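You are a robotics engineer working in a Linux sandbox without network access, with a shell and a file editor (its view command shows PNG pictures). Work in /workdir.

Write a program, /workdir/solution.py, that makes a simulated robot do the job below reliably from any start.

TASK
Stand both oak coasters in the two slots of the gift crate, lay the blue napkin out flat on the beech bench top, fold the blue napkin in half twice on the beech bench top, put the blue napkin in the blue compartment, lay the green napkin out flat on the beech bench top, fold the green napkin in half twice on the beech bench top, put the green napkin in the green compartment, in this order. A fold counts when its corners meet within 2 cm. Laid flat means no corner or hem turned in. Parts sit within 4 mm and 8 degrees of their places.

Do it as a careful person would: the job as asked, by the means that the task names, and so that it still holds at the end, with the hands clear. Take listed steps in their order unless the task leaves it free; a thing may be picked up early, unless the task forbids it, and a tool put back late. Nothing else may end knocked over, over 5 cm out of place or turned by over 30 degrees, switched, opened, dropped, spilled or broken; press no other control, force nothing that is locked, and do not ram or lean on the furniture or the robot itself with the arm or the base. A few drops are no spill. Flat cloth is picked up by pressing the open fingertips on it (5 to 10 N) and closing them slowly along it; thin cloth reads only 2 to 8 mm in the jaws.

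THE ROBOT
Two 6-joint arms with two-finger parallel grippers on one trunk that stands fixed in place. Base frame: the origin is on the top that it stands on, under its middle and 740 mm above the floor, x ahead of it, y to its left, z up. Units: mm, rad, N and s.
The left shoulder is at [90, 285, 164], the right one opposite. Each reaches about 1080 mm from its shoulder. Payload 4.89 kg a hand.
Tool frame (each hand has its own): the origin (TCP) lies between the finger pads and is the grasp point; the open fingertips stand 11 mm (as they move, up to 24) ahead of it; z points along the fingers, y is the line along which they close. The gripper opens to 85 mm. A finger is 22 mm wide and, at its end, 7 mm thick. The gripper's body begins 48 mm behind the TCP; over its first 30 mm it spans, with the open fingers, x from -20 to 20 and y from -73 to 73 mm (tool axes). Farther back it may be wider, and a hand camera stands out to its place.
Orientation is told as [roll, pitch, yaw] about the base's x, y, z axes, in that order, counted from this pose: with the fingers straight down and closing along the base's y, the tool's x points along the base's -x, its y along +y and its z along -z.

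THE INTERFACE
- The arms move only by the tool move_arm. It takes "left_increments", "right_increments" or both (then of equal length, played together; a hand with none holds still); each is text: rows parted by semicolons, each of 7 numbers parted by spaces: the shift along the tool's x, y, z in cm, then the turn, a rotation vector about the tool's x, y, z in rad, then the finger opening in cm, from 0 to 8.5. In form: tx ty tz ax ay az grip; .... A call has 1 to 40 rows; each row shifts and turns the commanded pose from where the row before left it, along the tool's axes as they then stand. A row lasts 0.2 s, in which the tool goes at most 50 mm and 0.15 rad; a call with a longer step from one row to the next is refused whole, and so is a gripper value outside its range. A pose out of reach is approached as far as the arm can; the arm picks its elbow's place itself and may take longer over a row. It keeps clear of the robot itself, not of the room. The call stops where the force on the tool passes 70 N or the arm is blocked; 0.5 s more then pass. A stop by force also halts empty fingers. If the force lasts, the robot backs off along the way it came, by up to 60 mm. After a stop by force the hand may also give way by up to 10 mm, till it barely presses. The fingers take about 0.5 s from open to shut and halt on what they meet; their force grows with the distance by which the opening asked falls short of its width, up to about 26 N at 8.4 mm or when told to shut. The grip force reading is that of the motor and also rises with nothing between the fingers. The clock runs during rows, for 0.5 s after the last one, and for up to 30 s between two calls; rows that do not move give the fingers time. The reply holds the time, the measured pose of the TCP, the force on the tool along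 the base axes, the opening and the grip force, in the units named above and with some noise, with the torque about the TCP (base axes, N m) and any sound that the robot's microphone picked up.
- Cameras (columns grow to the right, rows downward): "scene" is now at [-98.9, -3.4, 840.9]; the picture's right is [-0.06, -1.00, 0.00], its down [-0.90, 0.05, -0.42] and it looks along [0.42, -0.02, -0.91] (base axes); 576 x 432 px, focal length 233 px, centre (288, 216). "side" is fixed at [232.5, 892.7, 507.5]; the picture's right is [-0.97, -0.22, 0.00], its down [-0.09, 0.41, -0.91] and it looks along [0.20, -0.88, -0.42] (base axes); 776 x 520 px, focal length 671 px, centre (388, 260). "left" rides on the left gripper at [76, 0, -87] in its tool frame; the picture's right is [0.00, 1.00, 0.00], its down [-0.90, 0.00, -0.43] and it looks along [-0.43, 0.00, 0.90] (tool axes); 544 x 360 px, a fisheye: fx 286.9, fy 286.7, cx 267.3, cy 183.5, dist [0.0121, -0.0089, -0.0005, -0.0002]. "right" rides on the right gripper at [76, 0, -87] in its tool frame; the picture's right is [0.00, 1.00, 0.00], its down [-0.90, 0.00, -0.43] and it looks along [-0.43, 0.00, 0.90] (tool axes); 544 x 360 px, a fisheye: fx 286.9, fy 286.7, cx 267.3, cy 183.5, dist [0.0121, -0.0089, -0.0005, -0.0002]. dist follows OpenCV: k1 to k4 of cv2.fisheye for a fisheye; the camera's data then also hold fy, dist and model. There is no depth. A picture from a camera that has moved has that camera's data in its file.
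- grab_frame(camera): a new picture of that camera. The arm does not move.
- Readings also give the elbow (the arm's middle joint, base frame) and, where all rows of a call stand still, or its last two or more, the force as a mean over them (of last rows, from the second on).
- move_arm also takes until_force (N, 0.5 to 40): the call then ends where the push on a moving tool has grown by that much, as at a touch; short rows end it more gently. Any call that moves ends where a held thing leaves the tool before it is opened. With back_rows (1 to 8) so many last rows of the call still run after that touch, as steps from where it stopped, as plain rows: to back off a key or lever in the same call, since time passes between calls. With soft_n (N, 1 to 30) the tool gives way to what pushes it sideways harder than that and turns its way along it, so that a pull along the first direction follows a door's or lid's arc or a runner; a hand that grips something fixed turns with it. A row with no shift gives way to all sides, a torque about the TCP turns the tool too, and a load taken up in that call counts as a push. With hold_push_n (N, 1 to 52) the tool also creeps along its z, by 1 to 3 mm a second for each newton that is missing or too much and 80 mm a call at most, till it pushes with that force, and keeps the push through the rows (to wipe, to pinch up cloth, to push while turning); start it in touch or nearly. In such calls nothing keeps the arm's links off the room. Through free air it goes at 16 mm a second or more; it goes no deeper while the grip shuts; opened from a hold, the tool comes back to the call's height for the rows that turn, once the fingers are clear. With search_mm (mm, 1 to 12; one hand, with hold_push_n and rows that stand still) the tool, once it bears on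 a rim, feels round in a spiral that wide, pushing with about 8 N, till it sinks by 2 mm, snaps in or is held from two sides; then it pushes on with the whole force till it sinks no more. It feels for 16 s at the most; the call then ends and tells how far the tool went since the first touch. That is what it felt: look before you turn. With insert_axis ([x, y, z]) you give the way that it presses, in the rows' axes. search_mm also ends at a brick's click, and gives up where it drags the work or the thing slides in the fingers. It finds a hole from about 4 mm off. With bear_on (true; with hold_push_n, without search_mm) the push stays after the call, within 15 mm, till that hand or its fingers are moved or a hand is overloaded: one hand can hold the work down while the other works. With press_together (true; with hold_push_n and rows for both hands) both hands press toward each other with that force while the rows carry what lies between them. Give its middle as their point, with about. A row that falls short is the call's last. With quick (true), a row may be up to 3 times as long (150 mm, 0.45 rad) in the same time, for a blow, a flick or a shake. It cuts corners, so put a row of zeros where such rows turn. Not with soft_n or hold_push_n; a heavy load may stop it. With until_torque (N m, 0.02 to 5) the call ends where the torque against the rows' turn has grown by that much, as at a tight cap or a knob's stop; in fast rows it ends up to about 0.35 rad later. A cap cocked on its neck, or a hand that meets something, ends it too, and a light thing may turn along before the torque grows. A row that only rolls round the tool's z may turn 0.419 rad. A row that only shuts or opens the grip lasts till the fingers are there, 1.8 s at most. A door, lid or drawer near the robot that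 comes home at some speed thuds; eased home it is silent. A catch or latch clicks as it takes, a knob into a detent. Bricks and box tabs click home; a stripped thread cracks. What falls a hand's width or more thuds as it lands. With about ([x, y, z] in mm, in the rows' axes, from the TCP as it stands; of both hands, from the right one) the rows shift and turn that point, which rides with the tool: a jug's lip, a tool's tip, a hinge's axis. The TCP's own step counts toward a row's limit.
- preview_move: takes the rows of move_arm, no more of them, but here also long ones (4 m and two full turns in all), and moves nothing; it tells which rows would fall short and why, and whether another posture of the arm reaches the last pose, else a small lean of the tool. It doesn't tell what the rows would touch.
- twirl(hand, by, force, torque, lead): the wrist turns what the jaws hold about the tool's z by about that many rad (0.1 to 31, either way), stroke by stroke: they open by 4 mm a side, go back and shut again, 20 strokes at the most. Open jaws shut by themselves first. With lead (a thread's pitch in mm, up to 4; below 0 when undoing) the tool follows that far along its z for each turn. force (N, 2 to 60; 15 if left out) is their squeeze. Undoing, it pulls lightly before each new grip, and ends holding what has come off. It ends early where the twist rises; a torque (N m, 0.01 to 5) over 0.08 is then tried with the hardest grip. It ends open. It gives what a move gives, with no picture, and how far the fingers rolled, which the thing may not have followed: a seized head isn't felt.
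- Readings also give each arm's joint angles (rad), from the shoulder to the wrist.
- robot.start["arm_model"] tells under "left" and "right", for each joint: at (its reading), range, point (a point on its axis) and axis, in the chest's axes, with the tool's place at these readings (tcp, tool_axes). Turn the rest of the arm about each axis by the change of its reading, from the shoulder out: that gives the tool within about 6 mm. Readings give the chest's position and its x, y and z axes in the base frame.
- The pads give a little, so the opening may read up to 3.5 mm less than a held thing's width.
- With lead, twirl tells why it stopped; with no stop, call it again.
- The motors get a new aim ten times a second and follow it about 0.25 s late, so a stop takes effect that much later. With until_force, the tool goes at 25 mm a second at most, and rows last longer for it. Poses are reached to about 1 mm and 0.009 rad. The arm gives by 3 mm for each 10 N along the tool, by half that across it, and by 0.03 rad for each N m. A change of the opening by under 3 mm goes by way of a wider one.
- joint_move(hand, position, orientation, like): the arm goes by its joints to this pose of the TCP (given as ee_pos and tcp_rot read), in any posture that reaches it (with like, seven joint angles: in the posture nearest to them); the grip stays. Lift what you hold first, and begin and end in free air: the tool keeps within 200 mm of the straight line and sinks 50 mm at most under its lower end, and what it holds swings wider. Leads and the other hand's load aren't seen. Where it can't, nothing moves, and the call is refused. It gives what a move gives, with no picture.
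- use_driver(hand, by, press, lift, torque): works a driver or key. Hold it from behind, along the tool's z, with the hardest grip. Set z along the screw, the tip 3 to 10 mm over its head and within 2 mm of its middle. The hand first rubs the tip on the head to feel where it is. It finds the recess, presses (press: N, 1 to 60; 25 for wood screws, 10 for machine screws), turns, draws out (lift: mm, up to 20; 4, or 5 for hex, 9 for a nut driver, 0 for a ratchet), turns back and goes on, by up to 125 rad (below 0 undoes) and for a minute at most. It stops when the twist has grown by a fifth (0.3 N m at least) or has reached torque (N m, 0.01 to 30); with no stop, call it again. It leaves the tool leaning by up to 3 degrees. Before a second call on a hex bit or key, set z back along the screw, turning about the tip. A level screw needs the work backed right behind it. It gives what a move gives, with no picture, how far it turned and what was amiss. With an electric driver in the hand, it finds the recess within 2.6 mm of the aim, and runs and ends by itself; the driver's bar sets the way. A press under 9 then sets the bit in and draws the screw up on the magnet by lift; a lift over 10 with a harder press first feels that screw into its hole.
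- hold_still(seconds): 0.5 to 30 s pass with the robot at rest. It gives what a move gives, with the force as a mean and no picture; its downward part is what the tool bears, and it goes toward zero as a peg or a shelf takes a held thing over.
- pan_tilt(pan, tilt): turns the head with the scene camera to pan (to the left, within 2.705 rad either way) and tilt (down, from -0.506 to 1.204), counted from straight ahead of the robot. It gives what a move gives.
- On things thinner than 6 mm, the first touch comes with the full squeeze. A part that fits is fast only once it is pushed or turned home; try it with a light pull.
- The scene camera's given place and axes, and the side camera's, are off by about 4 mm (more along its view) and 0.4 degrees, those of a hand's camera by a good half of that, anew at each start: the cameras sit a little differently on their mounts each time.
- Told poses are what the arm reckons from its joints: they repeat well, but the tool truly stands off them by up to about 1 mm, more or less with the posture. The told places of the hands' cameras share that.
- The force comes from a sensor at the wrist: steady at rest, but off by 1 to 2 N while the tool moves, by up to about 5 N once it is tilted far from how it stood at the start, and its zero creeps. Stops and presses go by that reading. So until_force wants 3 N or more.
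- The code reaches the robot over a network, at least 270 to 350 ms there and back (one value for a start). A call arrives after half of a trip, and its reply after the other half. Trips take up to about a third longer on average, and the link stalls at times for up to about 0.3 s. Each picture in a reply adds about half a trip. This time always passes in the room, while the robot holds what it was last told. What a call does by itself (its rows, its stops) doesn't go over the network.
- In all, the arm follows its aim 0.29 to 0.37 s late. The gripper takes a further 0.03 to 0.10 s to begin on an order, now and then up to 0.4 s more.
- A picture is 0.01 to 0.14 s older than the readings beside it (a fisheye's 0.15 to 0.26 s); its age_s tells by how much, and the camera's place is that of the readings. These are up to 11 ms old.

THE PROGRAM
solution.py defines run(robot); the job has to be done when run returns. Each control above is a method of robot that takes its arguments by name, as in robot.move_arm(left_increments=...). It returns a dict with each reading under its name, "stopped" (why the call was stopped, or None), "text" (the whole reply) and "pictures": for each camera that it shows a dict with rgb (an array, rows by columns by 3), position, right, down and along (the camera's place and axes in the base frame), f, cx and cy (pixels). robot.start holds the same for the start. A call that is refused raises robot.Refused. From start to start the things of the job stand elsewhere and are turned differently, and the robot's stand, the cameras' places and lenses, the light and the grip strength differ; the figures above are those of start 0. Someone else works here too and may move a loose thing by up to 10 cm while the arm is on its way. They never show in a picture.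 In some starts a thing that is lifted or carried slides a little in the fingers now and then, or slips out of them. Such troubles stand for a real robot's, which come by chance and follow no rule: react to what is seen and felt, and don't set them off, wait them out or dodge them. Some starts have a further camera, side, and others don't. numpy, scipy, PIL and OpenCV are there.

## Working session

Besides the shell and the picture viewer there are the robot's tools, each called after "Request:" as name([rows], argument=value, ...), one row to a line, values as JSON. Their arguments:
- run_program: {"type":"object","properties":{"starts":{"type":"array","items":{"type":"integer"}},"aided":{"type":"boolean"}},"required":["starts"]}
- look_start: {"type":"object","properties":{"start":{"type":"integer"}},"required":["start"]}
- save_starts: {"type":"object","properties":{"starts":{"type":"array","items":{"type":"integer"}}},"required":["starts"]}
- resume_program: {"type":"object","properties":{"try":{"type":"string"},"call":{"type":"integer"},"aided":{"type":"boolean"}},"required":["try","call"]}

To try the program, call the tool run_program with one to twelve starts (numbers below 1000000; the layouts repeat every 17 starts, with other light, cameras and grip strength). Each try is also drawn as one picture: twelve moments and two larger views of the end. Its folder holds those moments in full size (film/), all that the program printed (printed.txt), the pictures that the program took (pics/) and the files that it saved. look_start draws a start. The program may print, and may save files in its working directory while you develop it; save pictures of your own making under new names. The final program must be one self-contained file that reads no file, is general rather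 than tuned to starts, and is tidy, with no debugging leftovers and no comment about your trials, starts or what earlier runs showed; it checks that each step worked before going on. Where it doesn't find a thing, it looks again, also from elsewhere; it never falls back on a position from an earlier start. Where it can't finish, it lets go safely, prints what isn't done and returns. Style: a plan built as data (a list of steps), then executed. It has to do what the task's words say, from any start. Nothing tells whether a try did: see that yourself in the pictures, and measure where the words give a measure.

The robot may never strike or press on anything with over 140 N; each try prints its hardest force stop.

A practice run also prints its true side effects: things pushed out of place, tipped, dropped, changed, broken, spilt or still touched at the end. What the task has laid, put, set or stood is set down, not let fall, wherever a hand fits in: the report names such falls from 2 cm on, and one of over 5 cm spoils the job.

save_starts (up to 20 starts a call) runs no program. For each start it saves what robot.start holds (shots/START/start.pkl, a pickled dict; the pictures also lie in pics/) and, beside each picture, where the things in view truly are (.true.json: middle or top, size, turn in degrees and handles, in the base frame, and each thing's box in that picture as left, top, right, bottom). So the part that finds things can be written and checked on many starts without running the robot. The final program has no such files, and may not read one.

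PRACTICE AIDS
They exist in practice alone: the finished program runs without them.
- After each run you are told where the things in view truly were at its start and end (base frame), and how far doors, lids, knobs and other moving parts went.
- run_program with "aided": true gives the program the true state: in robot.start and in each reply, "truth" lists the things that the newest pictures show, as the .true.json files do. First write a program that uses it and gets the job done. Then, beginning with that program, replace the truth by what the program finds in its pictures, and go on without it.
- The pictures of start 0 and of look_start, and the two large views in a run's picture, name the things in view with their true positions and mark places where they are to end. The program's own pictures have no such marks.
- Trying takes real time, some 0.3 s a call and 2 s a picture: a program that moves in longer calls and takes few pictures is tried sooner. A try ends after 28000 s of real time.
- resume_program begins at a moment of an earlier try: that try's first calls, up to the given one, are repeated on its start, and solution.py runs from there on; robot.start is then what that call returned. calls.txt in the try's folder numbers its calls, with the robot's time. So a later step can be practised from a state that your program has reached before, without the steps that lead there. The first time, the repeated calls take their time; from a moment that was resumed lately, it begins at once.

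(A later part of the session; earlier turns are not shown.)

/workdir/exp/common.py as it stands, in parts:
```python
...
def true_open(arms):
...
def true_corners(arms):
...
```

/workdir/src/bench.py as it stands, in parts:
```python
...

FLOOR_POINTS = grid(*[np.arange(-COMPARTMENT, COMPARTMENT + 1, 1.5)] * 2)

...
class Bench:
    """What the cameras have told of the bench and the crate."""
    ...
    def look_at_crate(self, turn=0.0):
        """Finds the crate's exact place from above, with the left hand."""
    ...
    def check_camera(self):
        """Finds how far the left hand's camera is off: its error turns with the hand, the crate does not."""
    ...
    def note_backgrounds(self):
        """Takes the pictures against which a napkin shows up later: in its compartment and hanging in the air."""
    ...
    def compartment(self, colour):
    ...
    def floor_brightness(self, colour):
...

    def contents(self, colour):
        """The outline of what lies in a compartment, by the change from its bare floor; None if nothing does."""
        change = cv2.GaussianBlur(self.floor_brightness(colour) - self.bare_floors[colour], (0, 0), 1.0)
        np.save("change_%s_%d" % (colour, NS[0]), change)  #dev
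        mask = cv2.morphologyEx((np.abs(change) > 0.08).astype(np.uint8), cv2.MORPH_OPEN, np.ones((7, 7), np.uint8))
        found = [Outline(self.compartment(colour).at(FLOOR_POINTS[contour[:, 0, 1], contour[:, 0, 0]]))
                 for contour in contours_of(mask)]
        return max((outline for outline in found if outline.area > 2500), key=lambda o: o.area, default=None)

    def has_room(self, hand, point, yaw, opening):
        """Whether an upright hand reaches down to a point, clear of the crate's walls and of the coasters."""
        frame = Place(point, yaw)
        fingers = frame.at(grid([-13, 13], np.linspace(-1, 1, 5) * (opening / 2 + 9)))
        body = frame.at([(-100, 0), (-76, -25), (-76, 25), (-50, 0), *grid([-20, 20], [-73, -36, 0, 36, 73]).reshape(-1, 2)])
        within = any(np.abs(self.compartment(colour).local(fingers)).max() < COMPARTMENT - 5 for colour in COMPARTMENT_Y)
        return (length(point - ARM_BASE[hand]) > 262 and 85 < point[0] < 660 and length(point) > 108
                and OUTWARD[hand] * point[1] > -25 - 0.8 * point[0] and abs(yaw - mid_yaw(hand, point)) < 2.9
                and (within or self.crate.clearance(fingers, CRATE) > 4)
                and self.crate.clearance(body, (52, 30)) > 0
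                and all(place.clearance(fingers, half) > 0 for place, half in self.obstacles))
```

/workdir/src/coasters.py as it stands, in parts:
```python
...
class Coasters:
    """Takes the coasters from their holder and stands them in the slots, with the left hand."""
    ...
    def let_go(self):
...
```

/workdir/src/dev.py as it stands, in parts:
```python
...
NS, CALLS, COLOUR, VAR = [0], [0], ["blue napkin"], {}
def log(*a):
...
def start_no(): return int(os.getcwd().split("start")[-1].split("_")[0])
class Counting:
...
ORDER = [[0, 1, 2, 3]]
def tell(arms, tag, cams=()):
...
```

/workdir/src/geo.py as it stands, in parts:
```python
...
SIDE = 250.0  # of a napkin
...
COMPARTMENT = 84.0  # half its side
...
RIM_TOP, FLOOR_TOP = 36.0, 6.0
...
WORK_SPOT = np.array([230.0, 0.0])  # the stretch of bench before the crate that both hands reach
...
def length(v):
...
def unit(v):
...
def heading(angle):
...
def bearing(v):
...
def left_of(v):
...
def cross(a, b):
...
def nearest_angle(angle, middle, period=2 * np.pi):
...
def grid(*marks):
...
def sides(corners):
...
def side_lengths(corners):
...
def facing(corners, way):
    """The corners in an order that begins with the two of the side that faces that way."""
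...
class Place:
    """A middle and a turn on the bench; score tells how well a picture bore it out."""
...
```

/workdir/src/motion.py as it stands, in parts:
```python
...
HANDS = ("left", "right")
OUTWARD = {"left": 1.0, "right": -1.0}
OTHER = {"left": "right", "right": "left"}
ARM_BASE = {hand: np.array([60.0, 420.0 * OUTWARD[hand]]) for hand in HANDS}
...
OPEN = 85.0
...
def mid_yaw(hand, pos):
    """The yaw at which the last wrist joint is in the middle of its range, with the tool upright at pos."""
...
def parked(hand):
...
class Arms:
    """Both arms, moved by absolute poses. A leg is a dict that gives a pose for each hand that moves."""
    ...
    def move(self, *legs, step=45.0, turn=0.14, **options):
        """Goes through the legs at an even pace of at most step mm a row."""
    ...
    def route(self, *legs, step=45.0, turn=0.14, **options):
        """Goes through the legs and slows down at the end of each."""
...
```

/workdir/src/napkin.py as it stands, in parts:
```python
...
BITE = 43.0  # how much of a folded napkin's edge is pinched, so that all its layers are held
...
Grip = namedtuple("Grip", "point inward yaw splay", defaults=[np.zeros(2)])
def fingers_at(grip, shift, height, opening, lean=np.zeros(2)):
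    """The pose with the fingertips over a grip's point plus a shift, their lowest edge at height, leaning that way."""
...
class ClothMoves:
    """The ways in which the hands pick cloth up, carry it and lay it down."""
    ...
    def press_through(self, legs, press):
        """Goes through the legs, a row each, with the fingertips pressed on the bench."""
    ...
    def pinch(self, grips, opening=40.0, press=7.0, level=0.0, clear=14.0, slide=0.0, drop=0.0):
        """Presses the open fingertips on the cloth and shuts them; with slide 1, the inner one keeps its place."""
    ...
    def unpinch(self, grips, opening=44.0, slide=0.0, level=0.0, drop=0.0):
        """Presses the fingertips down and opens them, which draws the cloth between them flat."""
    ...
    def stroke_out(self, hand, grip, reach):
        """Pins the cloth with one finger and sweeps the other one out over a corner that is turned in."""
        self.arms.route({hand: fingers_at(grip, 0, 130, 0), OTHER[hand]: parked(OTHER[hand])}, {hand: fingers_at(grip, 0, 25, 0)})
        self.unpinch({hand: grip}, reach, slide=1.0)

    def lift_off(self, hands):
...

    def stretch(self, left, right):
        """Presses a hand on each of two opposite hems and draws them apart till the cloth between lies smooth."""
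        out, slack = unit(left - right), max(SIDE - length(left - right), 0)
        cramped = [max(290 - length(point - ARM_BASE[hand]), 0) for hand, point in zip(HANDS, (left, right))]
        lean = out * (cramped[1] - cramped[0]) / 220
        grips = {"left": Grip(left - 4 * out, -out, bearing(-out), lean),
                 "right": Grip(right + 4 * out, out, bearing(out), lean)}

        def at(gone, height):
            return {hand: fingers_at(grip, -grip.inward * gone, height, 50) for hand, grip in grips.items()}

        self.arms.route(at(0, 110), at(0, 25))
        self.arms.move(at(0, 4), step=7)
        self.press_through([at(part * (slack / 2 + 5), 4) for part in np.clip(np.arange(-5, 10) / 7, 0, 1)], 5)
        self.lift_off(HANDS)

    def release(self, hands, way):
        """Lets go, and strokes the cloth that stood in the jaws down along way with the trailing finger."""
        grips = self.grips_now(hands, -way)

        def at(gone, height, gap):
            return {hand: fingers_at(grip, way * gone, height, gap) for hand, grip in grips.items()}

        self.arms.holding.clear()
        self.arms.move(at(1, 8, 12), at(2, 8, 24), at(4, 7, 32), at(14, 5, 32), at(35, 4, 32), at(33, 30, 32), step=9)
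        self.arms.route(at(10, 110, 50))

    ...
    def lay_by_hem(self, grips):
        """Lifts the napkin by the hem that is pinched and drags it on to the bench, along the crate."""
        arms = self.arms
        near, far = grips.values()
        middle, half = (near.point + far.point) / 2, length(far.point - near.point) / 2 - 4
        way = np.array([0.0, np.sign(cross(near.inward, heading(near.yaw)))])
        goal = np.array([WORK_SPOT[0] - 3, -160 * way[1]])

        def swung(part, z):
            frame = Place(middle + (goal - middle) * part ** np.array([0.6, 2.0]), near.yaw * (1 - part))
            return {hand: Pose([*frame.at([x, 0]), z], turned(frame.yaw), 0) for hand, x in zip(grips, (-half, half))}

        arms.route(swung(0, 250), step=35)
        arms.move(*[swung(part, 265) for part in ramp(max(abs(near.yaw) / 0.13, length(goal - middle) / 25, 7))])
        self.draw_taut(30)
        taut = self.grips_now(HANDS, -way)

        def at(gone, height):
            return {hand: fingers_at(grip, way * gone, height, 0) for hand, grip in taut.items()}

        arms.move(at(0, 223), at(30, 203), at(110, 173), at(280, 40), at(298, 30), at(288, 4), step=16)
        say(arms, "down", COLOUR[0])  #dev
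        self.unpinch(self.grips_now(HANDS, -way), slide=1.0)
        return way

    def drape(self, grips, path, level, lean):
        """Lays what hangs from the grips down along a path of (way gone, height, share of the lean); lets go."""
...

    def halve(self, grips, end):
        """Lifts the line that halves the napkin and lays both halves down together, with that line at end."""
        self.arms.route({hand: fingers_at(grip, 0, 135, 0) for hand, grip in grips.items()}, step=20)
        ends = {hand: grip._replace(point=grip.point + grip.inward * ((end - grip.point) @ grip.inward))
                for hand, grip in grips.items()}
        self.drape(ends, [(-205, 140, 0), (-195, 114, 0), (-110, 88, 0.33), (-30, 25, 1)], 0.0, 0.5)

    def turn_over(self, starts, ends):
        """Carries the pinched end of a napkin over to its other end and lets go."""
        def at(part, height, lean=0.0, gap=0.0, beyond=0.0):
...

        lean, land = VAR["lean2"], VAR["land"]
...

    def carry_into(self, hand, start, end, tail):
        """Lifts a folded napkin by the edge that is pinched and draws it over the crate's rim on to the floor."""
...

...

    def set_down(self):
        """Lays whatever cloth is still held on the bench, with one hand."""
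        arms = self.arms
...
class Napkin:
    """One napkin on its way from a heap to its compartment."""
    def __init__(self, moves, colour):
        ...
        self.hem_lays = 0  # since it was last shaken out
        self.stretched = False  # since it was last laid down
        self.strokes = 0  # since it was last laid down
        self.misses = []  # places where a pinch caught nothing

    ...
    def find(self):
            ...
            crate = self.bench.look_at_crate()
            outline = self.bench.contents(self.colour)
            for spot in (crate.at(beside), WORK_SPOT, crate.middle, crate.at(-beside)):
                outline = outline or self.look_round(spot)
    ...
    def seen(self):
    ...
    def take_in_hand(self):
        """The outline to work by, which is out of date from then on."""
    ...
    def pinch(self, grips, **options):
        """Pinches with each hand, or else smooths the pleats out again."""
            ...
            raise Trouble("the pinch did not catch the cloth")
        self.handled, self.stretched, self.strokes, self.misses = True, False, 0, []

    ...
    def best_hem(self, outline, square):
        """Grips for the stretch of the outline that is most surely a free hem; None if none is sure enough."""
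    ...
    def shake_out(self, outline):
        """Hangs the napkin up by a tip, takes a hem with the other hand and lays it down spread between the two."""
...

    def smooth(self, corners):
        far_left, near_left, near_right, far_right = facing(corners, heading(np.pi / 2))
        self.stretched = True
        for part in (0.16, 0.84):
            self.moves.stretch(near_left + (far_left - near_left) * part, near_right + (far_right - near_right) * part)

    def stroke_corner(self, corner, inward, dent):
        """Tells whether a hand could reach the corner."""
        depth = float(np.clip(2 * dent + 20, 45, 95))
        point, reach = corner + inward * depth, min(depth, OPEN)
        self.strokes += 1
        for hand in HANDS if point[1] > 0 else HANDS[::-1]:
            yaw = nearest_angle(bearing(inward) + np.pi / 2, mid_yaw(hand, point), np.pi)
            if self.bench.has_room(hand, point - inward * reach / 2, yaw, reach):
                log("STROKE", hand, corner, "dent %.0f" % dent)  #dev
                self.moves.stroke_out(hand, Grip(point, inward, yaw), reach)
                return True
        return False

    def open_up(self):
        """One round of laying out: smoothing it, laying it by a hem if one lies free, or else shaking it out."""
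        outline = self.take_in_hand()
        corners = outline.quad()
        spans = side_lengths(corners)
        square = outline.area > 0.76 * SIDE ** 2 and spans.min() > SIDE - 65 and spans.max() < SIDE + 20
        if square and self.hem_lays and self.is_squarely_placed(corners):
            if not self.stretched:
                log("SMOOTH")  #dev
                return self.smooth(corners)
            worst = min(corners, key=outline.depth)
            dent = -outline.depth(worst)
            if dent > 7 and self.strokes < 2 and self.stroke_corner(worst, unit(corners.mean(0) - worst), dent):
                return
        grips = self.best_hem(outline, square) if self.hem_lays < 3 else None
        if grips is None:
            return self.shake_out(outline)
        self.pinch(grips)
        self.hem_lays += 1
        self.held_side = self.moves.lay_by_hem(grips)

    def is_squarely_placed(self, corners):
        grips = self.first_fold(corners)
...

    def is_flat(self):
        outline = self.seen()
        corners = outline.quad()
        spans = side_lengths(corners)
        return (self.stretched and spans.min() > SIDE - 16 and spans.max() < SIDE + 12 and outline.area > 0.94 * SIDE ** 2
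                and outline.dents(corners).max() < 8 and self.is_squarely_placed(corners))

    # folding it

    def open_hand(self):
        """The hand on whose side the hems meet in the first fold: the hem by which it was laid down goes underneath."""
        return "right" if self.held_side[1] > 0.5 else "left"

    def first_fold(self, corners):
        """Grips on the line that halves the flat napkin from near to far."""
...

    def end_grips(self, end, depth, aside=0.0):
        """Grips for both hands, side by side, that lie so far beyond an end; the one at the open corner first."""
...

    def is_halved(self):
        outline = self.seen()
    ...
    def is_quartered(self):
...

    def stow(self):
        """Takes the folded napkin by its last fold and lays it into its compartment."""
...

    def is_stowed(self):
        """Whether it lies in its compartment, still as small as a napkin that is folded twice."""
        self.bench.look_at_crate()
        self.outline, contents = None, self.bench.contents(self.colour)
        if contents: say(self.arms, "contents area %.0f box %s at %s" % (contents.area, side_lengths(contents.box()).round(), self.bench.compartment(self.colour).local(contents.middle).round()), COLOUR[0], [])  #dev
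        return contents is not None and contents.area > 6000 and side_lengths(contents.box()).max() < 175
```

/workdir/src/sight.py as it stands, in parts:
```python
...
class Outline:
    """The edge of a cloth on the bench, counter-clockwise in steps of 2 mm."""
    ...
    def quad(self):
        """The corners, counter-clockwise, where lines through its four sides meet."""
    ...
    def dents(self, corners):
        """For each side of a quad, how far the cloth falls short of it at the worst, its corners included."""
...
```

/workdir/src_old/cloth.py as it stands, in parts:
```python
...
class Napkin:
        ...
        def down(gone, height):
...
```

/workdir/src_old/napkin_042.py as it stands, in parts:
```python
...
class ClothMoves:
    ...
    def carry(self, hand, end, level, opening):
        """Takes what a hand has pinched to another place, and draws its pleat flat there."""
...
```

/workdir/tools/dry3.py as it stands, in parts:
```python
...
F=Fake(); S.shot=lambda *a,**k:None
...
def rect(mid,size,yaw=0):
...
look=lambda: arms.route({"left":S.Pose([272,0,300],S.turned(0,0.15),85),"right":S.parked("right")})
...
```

```bash
cd /workdir
python3 - <<'E'
p='src/napkin.py'; s=open(p).read()
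def rep(a,b,n=1):
    global s
    assert s.count(a)>=1,a
    s=s.replace(a,b) if n==0 else s.replace(a,b,n)
def between(a,b,new):
    global s
    i=s.index(a); j=s.index(b,i); s=s[:i]+new+s[j:]
rep('''self.unpinch({hand: grip}, reach, slide=1.0)''','''self.unpinch({hand: grip}, reach, slide=1.0, drop=0.8)''')
between("    def stretch(self, left, right):","    def release(",'''    def stretch(self, left, right, skew):
        """Presses a hand on each of two opposite hems and draws them apart, and askew, till the cloth between lies smooth."""
        out, slack = unit(left - right), max(SIDE - length(left - right), 0)
        cramped = [max(290 - length(point - ARM_BASE[hand]), 0) for hand, point in zip(HANDS, (left, right))]
        lean = out * (cramped[1] - cramped[0]) / 220
        grips = {"left": Grip(left - 4 * out, -out, bearing(-out), lean),
                 "right": Grip(right + 4 * out, out, bearing(out), lean)}
        pull = out * (slack / 2 + 5) + skew / 2

        def at(part, height):
            return {hand: fingers_at(grip, OUTWARD[hand] * pull * part, height, 50) for hand, grip in grips.items()}

        self.arms.route(at(0, 110), at(0, 25))
        self.arms.move(at(0, 4), step=7)
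        self.press_through([at(part, 4) for part in np.clip(np.arange(-5, 10) / 7, 0, 1)], 5)
        self.lift_off(HANDS)

''')
rep("goal = np.array([WORK_SPOT[0] - 3, -160 * way[1]])","goal = np.array([WORK_SPOT[0] - 3, -155 * way[1]])")
between("    def halve(self, grips, end):","    def turn_over(",'''    def halve(self, grips, way):
        """Lifts the line that halves the napkin and lays both halves down together, dragging them that way."""
        self.arms.route({hand: fingers_at(grip, 0, 135, 0) for hand, grip in grips.items()}, step=20)
        near, far = grips.values()
        half = np.array([length(far.point - near.point) / 2, 0])
        ends = {hand: Grip(WORK_SPOT + 42 * way + out, way, 0.0) for hand, out in zip(grips, (-half, half))}
        self.drape(ends, [(-205, 140, 0), (-195, 114, 0), (-110, 88, 0.33), (-30, 25, 1)], 0.0, 0.5)

''')
between("    def carry_into(","    def set_down(",'''    def carry(self, hand, start, end, path, level):
        """Lifts a folded napkin by the edge that is pinched and draws it down along a path of (way left, height)."""
        def at(grip, back, height):
            return {hand: fingers_at(grip, grip.inward * back, height, 0)}

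        top = path[0][1]
        self.arms.move(at(start, 3, 25), at(start, 25, 80), at(start, 45, 135), step=12)
        tell(self.arms, "lifted", [hand])  #dev
        self.arms.route(at(start, 55, top), at(end, *path[0]), at(end, *path[1]), step=30)
        self.arms.move(*[at(end, *point) for point in path[2:]], at(end, 0, level + 7), step=12)
        tell(self.arms, "lowered", [hand])  #dev
        self.unpinch({hand: end}, BITE - 6, slide=1.0, level=level + 2)

''')
rep("        self.stretched = False  # since it was last laid down\n        self.strokes = 0  # since it was last laid down\n","        self.stretches = self.strokes = 0  # since it was last laid down\n")
rep("self.handled, self.stretched, self.strokes, self.misses = True, False, 0, []","self.handled, self.stretches, self.strokes, self.misses = True, 0, 0, []")
rep("            outline = self.bench.contents(self.colour)\n","            outline = self.bench.contents(self.colour)\n")
between("    def smooth(self, corners):","    def is_squarely_placed(",'''    def smooth(self, corners):
        """Stretches the napkin across its near and its far end, and pulls it square as it does so."""
        far_left, near_left, near_right, far_right = facing(corners, heading(np.pi / 2))
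        along = unit(far_left + far_right - near_left - near_right)
        skew = along * ((far_right + near_right - far_left - near_left) @ along) / 2
        self.stretches += 1
        log("SMOOTH skew", skew)  #dev
        for part in (0.16, 0.84):
            self.moves.stretch(near_left + (far_left - near_left) * part, near_right + (far_right - near_right) * part, skew * VAR["unshear"])

    def stroke_a_corner(self, outline):
        """Strokes out the corner that is turned in the most; tells whether there was one that a hand could reach."""
        corners = outline.quad()
        for corner in sorted([corner for corner in corners if outline.depth(corner) < -7], key=outline.depth):
            inward = unit(corners.mean(0) - corner)
            depth = float(np.clip(20 - 2 * outline.depth(corner), 45, 95))
            point, reach = corner + inward * depth, min(depth, OPEN)
            middle = point - inward * reach / 2
            for hand in HANDS if point[1] > 0 else HANDS[::-1]:
                yaw = nearest_angle(bearing(inward) + np.pi / 2, mid_yaw(hand, point), np.pi)
                away = middle - ARM_BASE[hand]
                aside = left_of(inward) * np.sign(cross(inward, away)) * np.clip(280 - length(away), 0, 40) * 1.6
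                if self.bench.has_room(hand, middle + aside, yaw, reach):
                    log("STROKE", hand, corner, "dent %.0f" % -outline.depth(corner), aside)  #dev
                    self.strokes += 1
                    self.moves.stroke_out(hand, Grip(point, inward, yaw, aside / 220), reach)
                    return True
        return False

    def open_up(self):
        """One round of laying out: smoothing it, laying it by a hem if one lies free, or else shaking it out."""
        outline = self.take_in_hand()
        corners = outline.quad()
        spans = side_lengths(corners)
        square = outline.area > 0.76 * SIDE ** 2 and spans.min() > SIDE - 65 and spans.max() < SIDE + 20
        if square and self.hem_lays and self.is_squarely_placed(corners):
            if self.stretches and self.strokes < 2 and self.stroke_a_corner(outline):
                return
            if self.stretches < 2:
                return self.smooth(corners)
        grips = self.best_hem(outline, square) if self.hem_lays < 3 else None
        if grips is None:
            return self.shake_out(outline)
        self.pinch(grips)
        self.hem_lays += 1
        self.held_side = self.moves.lay_by_hem(grips)

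''')
between("    def is_flat(self):","    # folding it",'''    def is_flat(self):
        """Whether it lies smooth and square, with no corner or hem turned in."""
        outline = self.seen()
        corners, tips = outline.quad(), outline.tips()
        spans, diagonals = side_lengths(tips), np.linalg.norm(tips[:2] - tips[2:], axis=1)
        lenience = 3 * (self.stretches > 1)
        log("flat? spans", spans, "diagonals", diagonals)  #dev
        return (self.stretches > 0 and spans.min() > SIDE - 11 - lenience and spans.max() < SIDE + 12
                and np.ptp(diagonals) < 15 + 3 * lenience and outline.area > 0.92 * SIDE ** 2
                and outline.dents(corners).max() < 8 + lenience and self.is_squarely_placed(corners))

''')
between("    def end_grips(self","    def is_halved(",'''    def end_grips(self, end, depth, aside=0.0, apart=82.0):
        """Grips for both hands, side by side, that lie so far beyond an end; the one at the open corner first."""
        hand, out = self.open_hand(), unit(end[0] - end[1])
        ahead = -OUTWARD[hand] * left_of(out)
        first = end[0] + depth * ahead + (aside - VAR["side"]) * out
        return {hand: Grip(first, ahead, bearing(-out), 0.12 * out),
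                OTHER[hand]: Grip(first - apart * out, ahead, bearing(out), -0.22 * out)}

    def fold_once(self):
        grips = self.first_fold(self.take_in_hand().tips())
        self.pinch(grips, opening=39.0, press=9.0)
        self.moves.halve(grips, np.array([0.0, -OUTWARD[self.open_hand()]]))

    def fold_again(self):
        near, far = self.ends(self.take_in_hand().tips())
        opening, depth = VAR["open2"], VAR["flap"] + VAR["open2"]
        log("near", near, "far", far)  #dev
        self.pinch(self.end_grips(near, depth - opening / 2), opening=opening, press=VAR["press2"], level=1.0, slide=1.0)
        tell(self.arms, "gripped", [self.open_hand()])  #dev
        self.moves.turn_over(self.end_grips(near, depth), self.end_grips(far, VAR["beyond"] - depth, VAR["aside"]))
        self.far_end = far

    def iron(self):
        grips = {hand: grip._replace(inward=-grip.inward) for hand, grip in self.end_grips(self.far_end, -VAR["sweep"]).items()}
        self.arms.route(*[{hand: fingers_at(grip, 0, z, 0) for hand, grip in grips.items()} for z in (130, 30)])
        self.moves.unpinch(grips, min(VAR["sweep"] - 4, OPEN), slide=1.0, level=5.0, drop=VAR["drop_iron"])

    def bend_back(self):
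        """Pinches the packet's open end and draws it flat again, which turns standing corners down."""
        far, opening = self.ends(self.take_in_hand().tips())[1], VAR["open3"]
        grips = {hand: grip._replace(inward=-grip.inward) for hand, grip in self.end_grips(far, -VAR["flap3"] - opening / 2).items()}
        self.moves.pinch(grips, opening=opening, press=VAR["press3"], level=3.0, clear=25.0, slide=1.0)
        tell(self.arms, "bent", [self.open_hand()])  #dev
        shut = {hand: grip._replace(point=grip.point + grip.inward * opening / 2) for hand, grip in grips.items()}
        self.moves.unpinch(shut, opening + 8, slide=1.0, level=3.0, drop=VAR["drop3"])

''')
between("    def stow(self):","    def is_stowed(",'''    def move_packet(self, home, path, level):
        """Takes the folded napkin by its last fold, near the first one, which makes all its layers come along."""
        hand, side = self.side, OUTWARD[self.open_hand()]
        open_corner, closed_corner = self.ends(self.take_in_hand().quad())[0]
        out, inset = unit(open_corner - closed_corner), VAR["inset"]
        inward, opening, yaw = -side * left_of(out), BITE + 10, -OUTWARD[hand] * np.pi / 2
        grip = Grip(closed_corner + inset * out + (BITE - opening / 2) * inward, inward, bearing(inward) + yaw)
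        self.arms.route({OTHER[hand]: parked(OTHER[hand])})
        self.pinch({hand: grip}, opening=opening, press=9.0, clear=25.0, slide=1.0, drop=VAR["drop4"])
        tell(self.arms, "regripped", [hand])  #dev
        end = Grip(home.at([BITE - 70, side * (inset - 62)]), heading(home.yaw), home.yaw + yaw)
        self.moves.carry(hand, grip._replace(point=grip.point + inward * opening / 2), end, path, level)

    def settle(self):
        self.move_packet(Place(WORK_SPOT + [10, 0], 0), [(115, 145), (120, 125), (110, 85), (60, 50), (15, 22)], 0.0)

    def stow(self):
        path = [(165, 225), (165, 160), (160, 115), (80, 90), (35, 48), (10, 22)]
        self.move_packet(self.bench.compartment(self.colour), path, FLOOR_TOP)

''')
i=s.index("    def is_stowed(")
s=s[:i]+'''    def is_stowed(self):
        """Whether it lies in its compartment, with nothing of it hanging out."""
        self.bench.look_at_crate()
        if self.bench.contents(self.colour) is None:
            return False
        self.outline = None
        return True
'''
open(p,'w').write(s)
p='src/bench.py'; s=open(p).read()
between("    def contents(self, colour):","    def has_room(",'''    def contents(self, colour):
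        """An outline for cloth that darkens a compartment's floor in the last look at the crate; None if it is bare."""
        if np.median(self.floor_brightness(colour) - self.bare_floors[colour]) > -0.1:
            return None
        corners = self.compartment(colour).at(np.array([[1, 1], [-1, 1], [-1, -1], [1, -1]]) * SIDE / 4)
        return Outline(np.vstack([np.linspace(a, b, 60) for a, b in sides(corners)]))

''')
rep("FLOOR_POINTS = grid(*[np.arange(-COMPARTMENT, COMPARTMENT + 1, 1.5)] * 2)","FLOOR_POINTS = grid(*[np.linspace(-60, 60, 41)] * 2)")
open(p,'w').write(s)
E
cat > exp/e49.py <<'E'
BASE = dict(shots=True, side=20, open2=40.0, flap=5.0, press2=8.0, lean2=0.3, land=12.0, beyond=0.0, aside=2.0, unshear=0.4,
            sweep=88.0, drop_iron=4.0, open3=40.0, flap3=7.0, press3=6.0, drop3=0.0, inset=25.0, drop4=2.6, extra="settle")
def order_corners(arms, nap):
    c = true_corners(arms); m = c.mean(0); s = OUTWARD[nap.open_hand()]
    ORDER[0] = sorted(range(4), key=lambda i: (c[i, 0] > m[0], s * c[i, 1] > s * m[1]))
def variant(st, colour="blue"):
    k = st % 12; g = int(colour == "green"); VAR.update(BASE)
    VAR.update([dict(), dict(flap=8.0, press2=10.0)][(k + g) % 2])
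    VAR.update([dict(), dict(drop_iron=3.0)][(k // 2 + g) % 2])
    VAR.update([dict(), dict(inset=34.0), dict(extra="bend_back")][(k + g) % 3])
def run(robot):
    st = start_no(); robot = Counting(robot)
    arms = Arms(robot); bench = Bench(arms); moves = ClothMoves(bench); coasters = Coasters(bench)
    def act(nap, text, f, look=True):
        log("ACT", text, "napkin t", arms.reply["t"], "call", CALLS[0]); ok = True
        try: f()
        except (Trouble, robot.Refused) as e:
            log("TROUBLE", e); let_go(arms, coasters, moves); ok = False
        nap.outline = None
        if look: nap.seen()
        return ok
    try:
        variant(st); bench.check_camera(); bench.note_backgrounds()
        for colour in ("blue", "green"):
            variant(st, colour)
            log("VAR", colour, {k: v for k, v in VAR.items() if v != BASE[k]})
            nap = Napkin(moves, colour); nap.seen(); t0 = arms.reply["t"]
            while arms.reply["t"] < t0 + (250 if colour == "blue" else min(250, 680 - t0)):
                act(nap, "lay", nap.open_up)
                if nap.is_flat(): log("DONE napkin"); break
            if true_open(arms) < 0.85: break
            order_corners(arms, nap); tell(arms, "flat"); log("open hand", nap.open_hand())
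            act(nap, "fold", nap.fold_once); tell(arms, "halved"); log("is_halved", nap.is_halved())
            if not 0.42 < true_open(arms) < 0.58: break
            if act(nap, "fold again", nap.fold_again):
                tell(arms, "turned")
                act(nap, "iron", nap.iron); tell(arms, "ironed")
                act(nap, VAR["extra"], getattr(nap, VAR["extra"])); tell(arms, "quartered"); log("is_quartered", nap.is_quartered())
            if not 0.18 < true_open(arms) < 0.36: break
            ok = act(nap, "put", nap.stow, False); done = nap.is_stowed(); tell(arms, "stowed"); log("is_stowed", done)
            if not ok: break
    except Exception: log("CRASH", traceback.format_exc()[-900:]); print("crash")
E
python3 tools/build.py exp/e49.py
cat > tools/cases.py <<'E'
S.tell=lambda *a,**k:None
def eared(mid,k):
    c=S.Place(mid,0).at(np.array([[1,1],[-1,1],[-1,-1],[1,-1]])*125.0); a=c[k]; pts=list(c); pts[k:k+1]=[a+S.unit(c[k-1]-a)*20,a+S.unit(c[(k+1)%4]-a)*20]
    return S.Outline(np.vstack([np.linspace(a,b,100)[:-1] for a,b in S.sides(np.array(pts))]))
for colour,s in (("blue",1),("green",-1)):
    nap=S.Napkin(moves,colour); nap.held_side=np.array([0,-s*1.0])
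    def do(name,o,f):
        look(); t=F.r['t']; nap.outline=o; print('--',colour,name,f(),'%.0f s'%(F.r['t']-t))
    for k in (1,2): do('stroke',eared([220,-70*s],k),lambda:nap.stroke_a_corner(nap.outline))
    do('smooth',rect([228,-65*s],[250,250],0.03),lambda:nap.smooth(nap.outline.quad()))
    do('flat',rect([228,-65*s],[250,250],0.03),nap.is_flat)
    do('f1',rect([228,-65*s],[250,250],0.13),nap.fold_once)
    do('f2',rect([228,20*s],[250,123],0.02),nap.fold_again)
    do('iron',None,nap.iron)
    for side in ("left","right"):
        nap.side=side
        do('settle',rect([290,20*s],[120,125],0.05),nap.settle)
        if side==("left" if colour=="green" else "right"): do('stow',rect([225,0],[120,125],0.05),nap.stow)
E
timeout 550 python3 tools/dry3.py -125 2>&1 | cut -c1-160 | tail -40
```

```text
built 1591 lines
-- blue stroke True 14 s
-- blue stroke False 0 s
-- blue smooth None 24 s
-- blue flat True 0 s
-- blue f1 None 26 s
-- blue f2 None 20 s
-- blue iron None 14 s
-- blue settle None 31 s
-- blue settle None 32 s
-- blue stow None 36 s
-- green stroke False 0 s
-- green stroke True 14 s
-- green smooth None 24 s
-- green flat True 0 s
-- green f1 None 26 s
-- green f2 None 20 s
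-- green iron None 14 s
-- green settle None 31 s
-- green stow None 35 s
-- green settle None 32 s
```

```bash
cd /workdir; ls; wc -l src/*.py solution.py; cat exp/e49.py; cat exp/common.py
```

```text
exp
pics
runs
shots
solution.py
src
src_old
start0
tools
view
   115 src/bench.py
   114 src/coasters.py
    51 src/dev.py
     9 src/devrun.py
   168 src/geo.py
    38 src/kin.py
   178 src/motion.py
   588 src/napkin.py
    68 src/plan.py
   230 src/sight.py
  1589 solution.py
  3148 total
BASE = dict(shots=True, side=20, open2=40.0, flap=5.0, press2=8.0, lean2=0.3, land=12.0, beyond=0.0, aside=2.0, unshear=0.4,
            sweep=88.0, drop_iron=4.0, open3=40.0, flap3=7.0, press3=6.0, drop3=0.0, inset=25.0, drop4=2.6, extra="settle")
def order_corners(arms, nap):
    c = true_corners(arms); m = c.mean(0); s = OUTWARD[nap.open_hand()]
    ORDER[0] = sorted(range(4), key=lambda i: (c[i, 0] > m[0], s * c[i, 1] > s * m[1]))
def variant(st, colour="blue"):
    k = st % 12; g = int(colour == "green"); VAR.update(BASE)
    VAR.update([dict(), dict(flap=8.0, press2=10.0)][(k + g) % 2])
    VAR.update([dict(), dict(drop_iron=3.0)][(k // 2 + g) % 2])
    VAR.update([dict(), dict(inset=34.0), dict(extra="bend_back")][(k + g) % 3])
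def run(robot):
    st = start_no(); robot = Counting(robot)
    arms = Arms(robot); bench = Bench(arms); moves = ClothMoves(bench); coasters = Coasters(bench)
    def act(nap, text, f, look=True):
        log("ACT", text, "napkin t", arms.reply["t"], "call", CALLS[0]); ok = True
        try: f()
        except (Trouble, robot.Refused) as e:
            log("TROUBLE", e); let_go(arms, coasters, moves); ok = False
        nap.outline = None
        if look: nap.seen()
        return ok
    try:
        variant(st); bench.check_camera(); bench.note_backgrounds()
        for colour in ("blue", "green"):
            variant(st, colour)
            log("VAR", colour, {k: v for k, v in VAR.items() if v != BASE[k]})
            nap = Napkin(moves, colour); nap.seen(); t0 = arms.reply["t"]
            while arms.reply["t"] < t0 + (250 if colour == "blue" else min(250, 680 - t0)):
                act(nap, "lay", nap.open_up)
                if nap.is_flat(): log("DONE napkin"); break
            if true_open(arms) < 0.85: break
            order_corners(arms, nap); tell(arms, "flat"); log("open hand", nap.open_hand())
            act(nap, "fold", nap.fold_once); tell(arms, "halved"); log("is_halved", nap.is_halved())
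            if not 0.42 < true_open(arms) < 0.58: break
            if act(nap, "fold again", nap.fold_again):
                tell(arms, "turned")
                act(nap, "iron", nap.iron); tell(arms, "ironed")
                act(nap, VAR["extra"], getattr(nap, VAR["extra"])); tell(arms, "quartered"); log("is_quartered", nap.is_quartered())
            if not 0.18 < true_open(arms) < 0.36: break
            ok = act(nap, "put", nap.stow, False); done = nap.is_stowed(); tell(arms, "stowed"); log("is_stowed", done)
            if not ok: break
    except Exception: log("CRASH", traceback.format_exc()[-900:]); print("crash")
def run_no(): return int(os.getcwd().split("/")[-1].split("_")[0])
def true_open(arms):
    t = truth(arms, COLOUR[0]); return t[0][1] if t else 0
def setup(robot, resumed=False):
    arms = Arms(robot); bench = Bench(arms); moves = ClothMoves(bench); coasters = Coasters(bench)
    nap = Napkin(moves, "blue")
    if resumed:
        LAST[0] = robot.start
        c = things(robot.start, "plywood gift crate")[0]
        bench.crate = Place(c["centre"][:2], 0.0); nap.handled = True
    def act(text, f, look=True):
        log("ACT", text, "napkin t", arms.reply["t"], "call", CALLS[0])
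        try: f()
        except (Trouble, robot.Refused) as e:
            log("TROUBLE", e); let_go(arms, coasters, moves)
        nap.outline = None
        if look: nap.seen()
    return arms, bench, moves, nap, act
def true_corners(arms):
    return np.array(things(LAST[0], COLOUR[0])[0]["own_corners"], float)
def peek(arms, holder, tag):
    other = OTHER[holder]; s = OUTWARD[other]; p = arms.aim[holder].fingertips()
    arms.route({other: Pose([p[0] + 70, p[1] + 170 * s, 200], turned(-1.9 * s, -0.6), OPEN)})
    shot(arms, tag, [other])
    arms.route({other: parked(other)})
def gap_now(arms):
    t = things(LAST[0], COLOUR[0])
    if not t: return -1
    c = np.array(t[0]["own_corners"], float); return max(length(p - q) for p in c for q in c)
```

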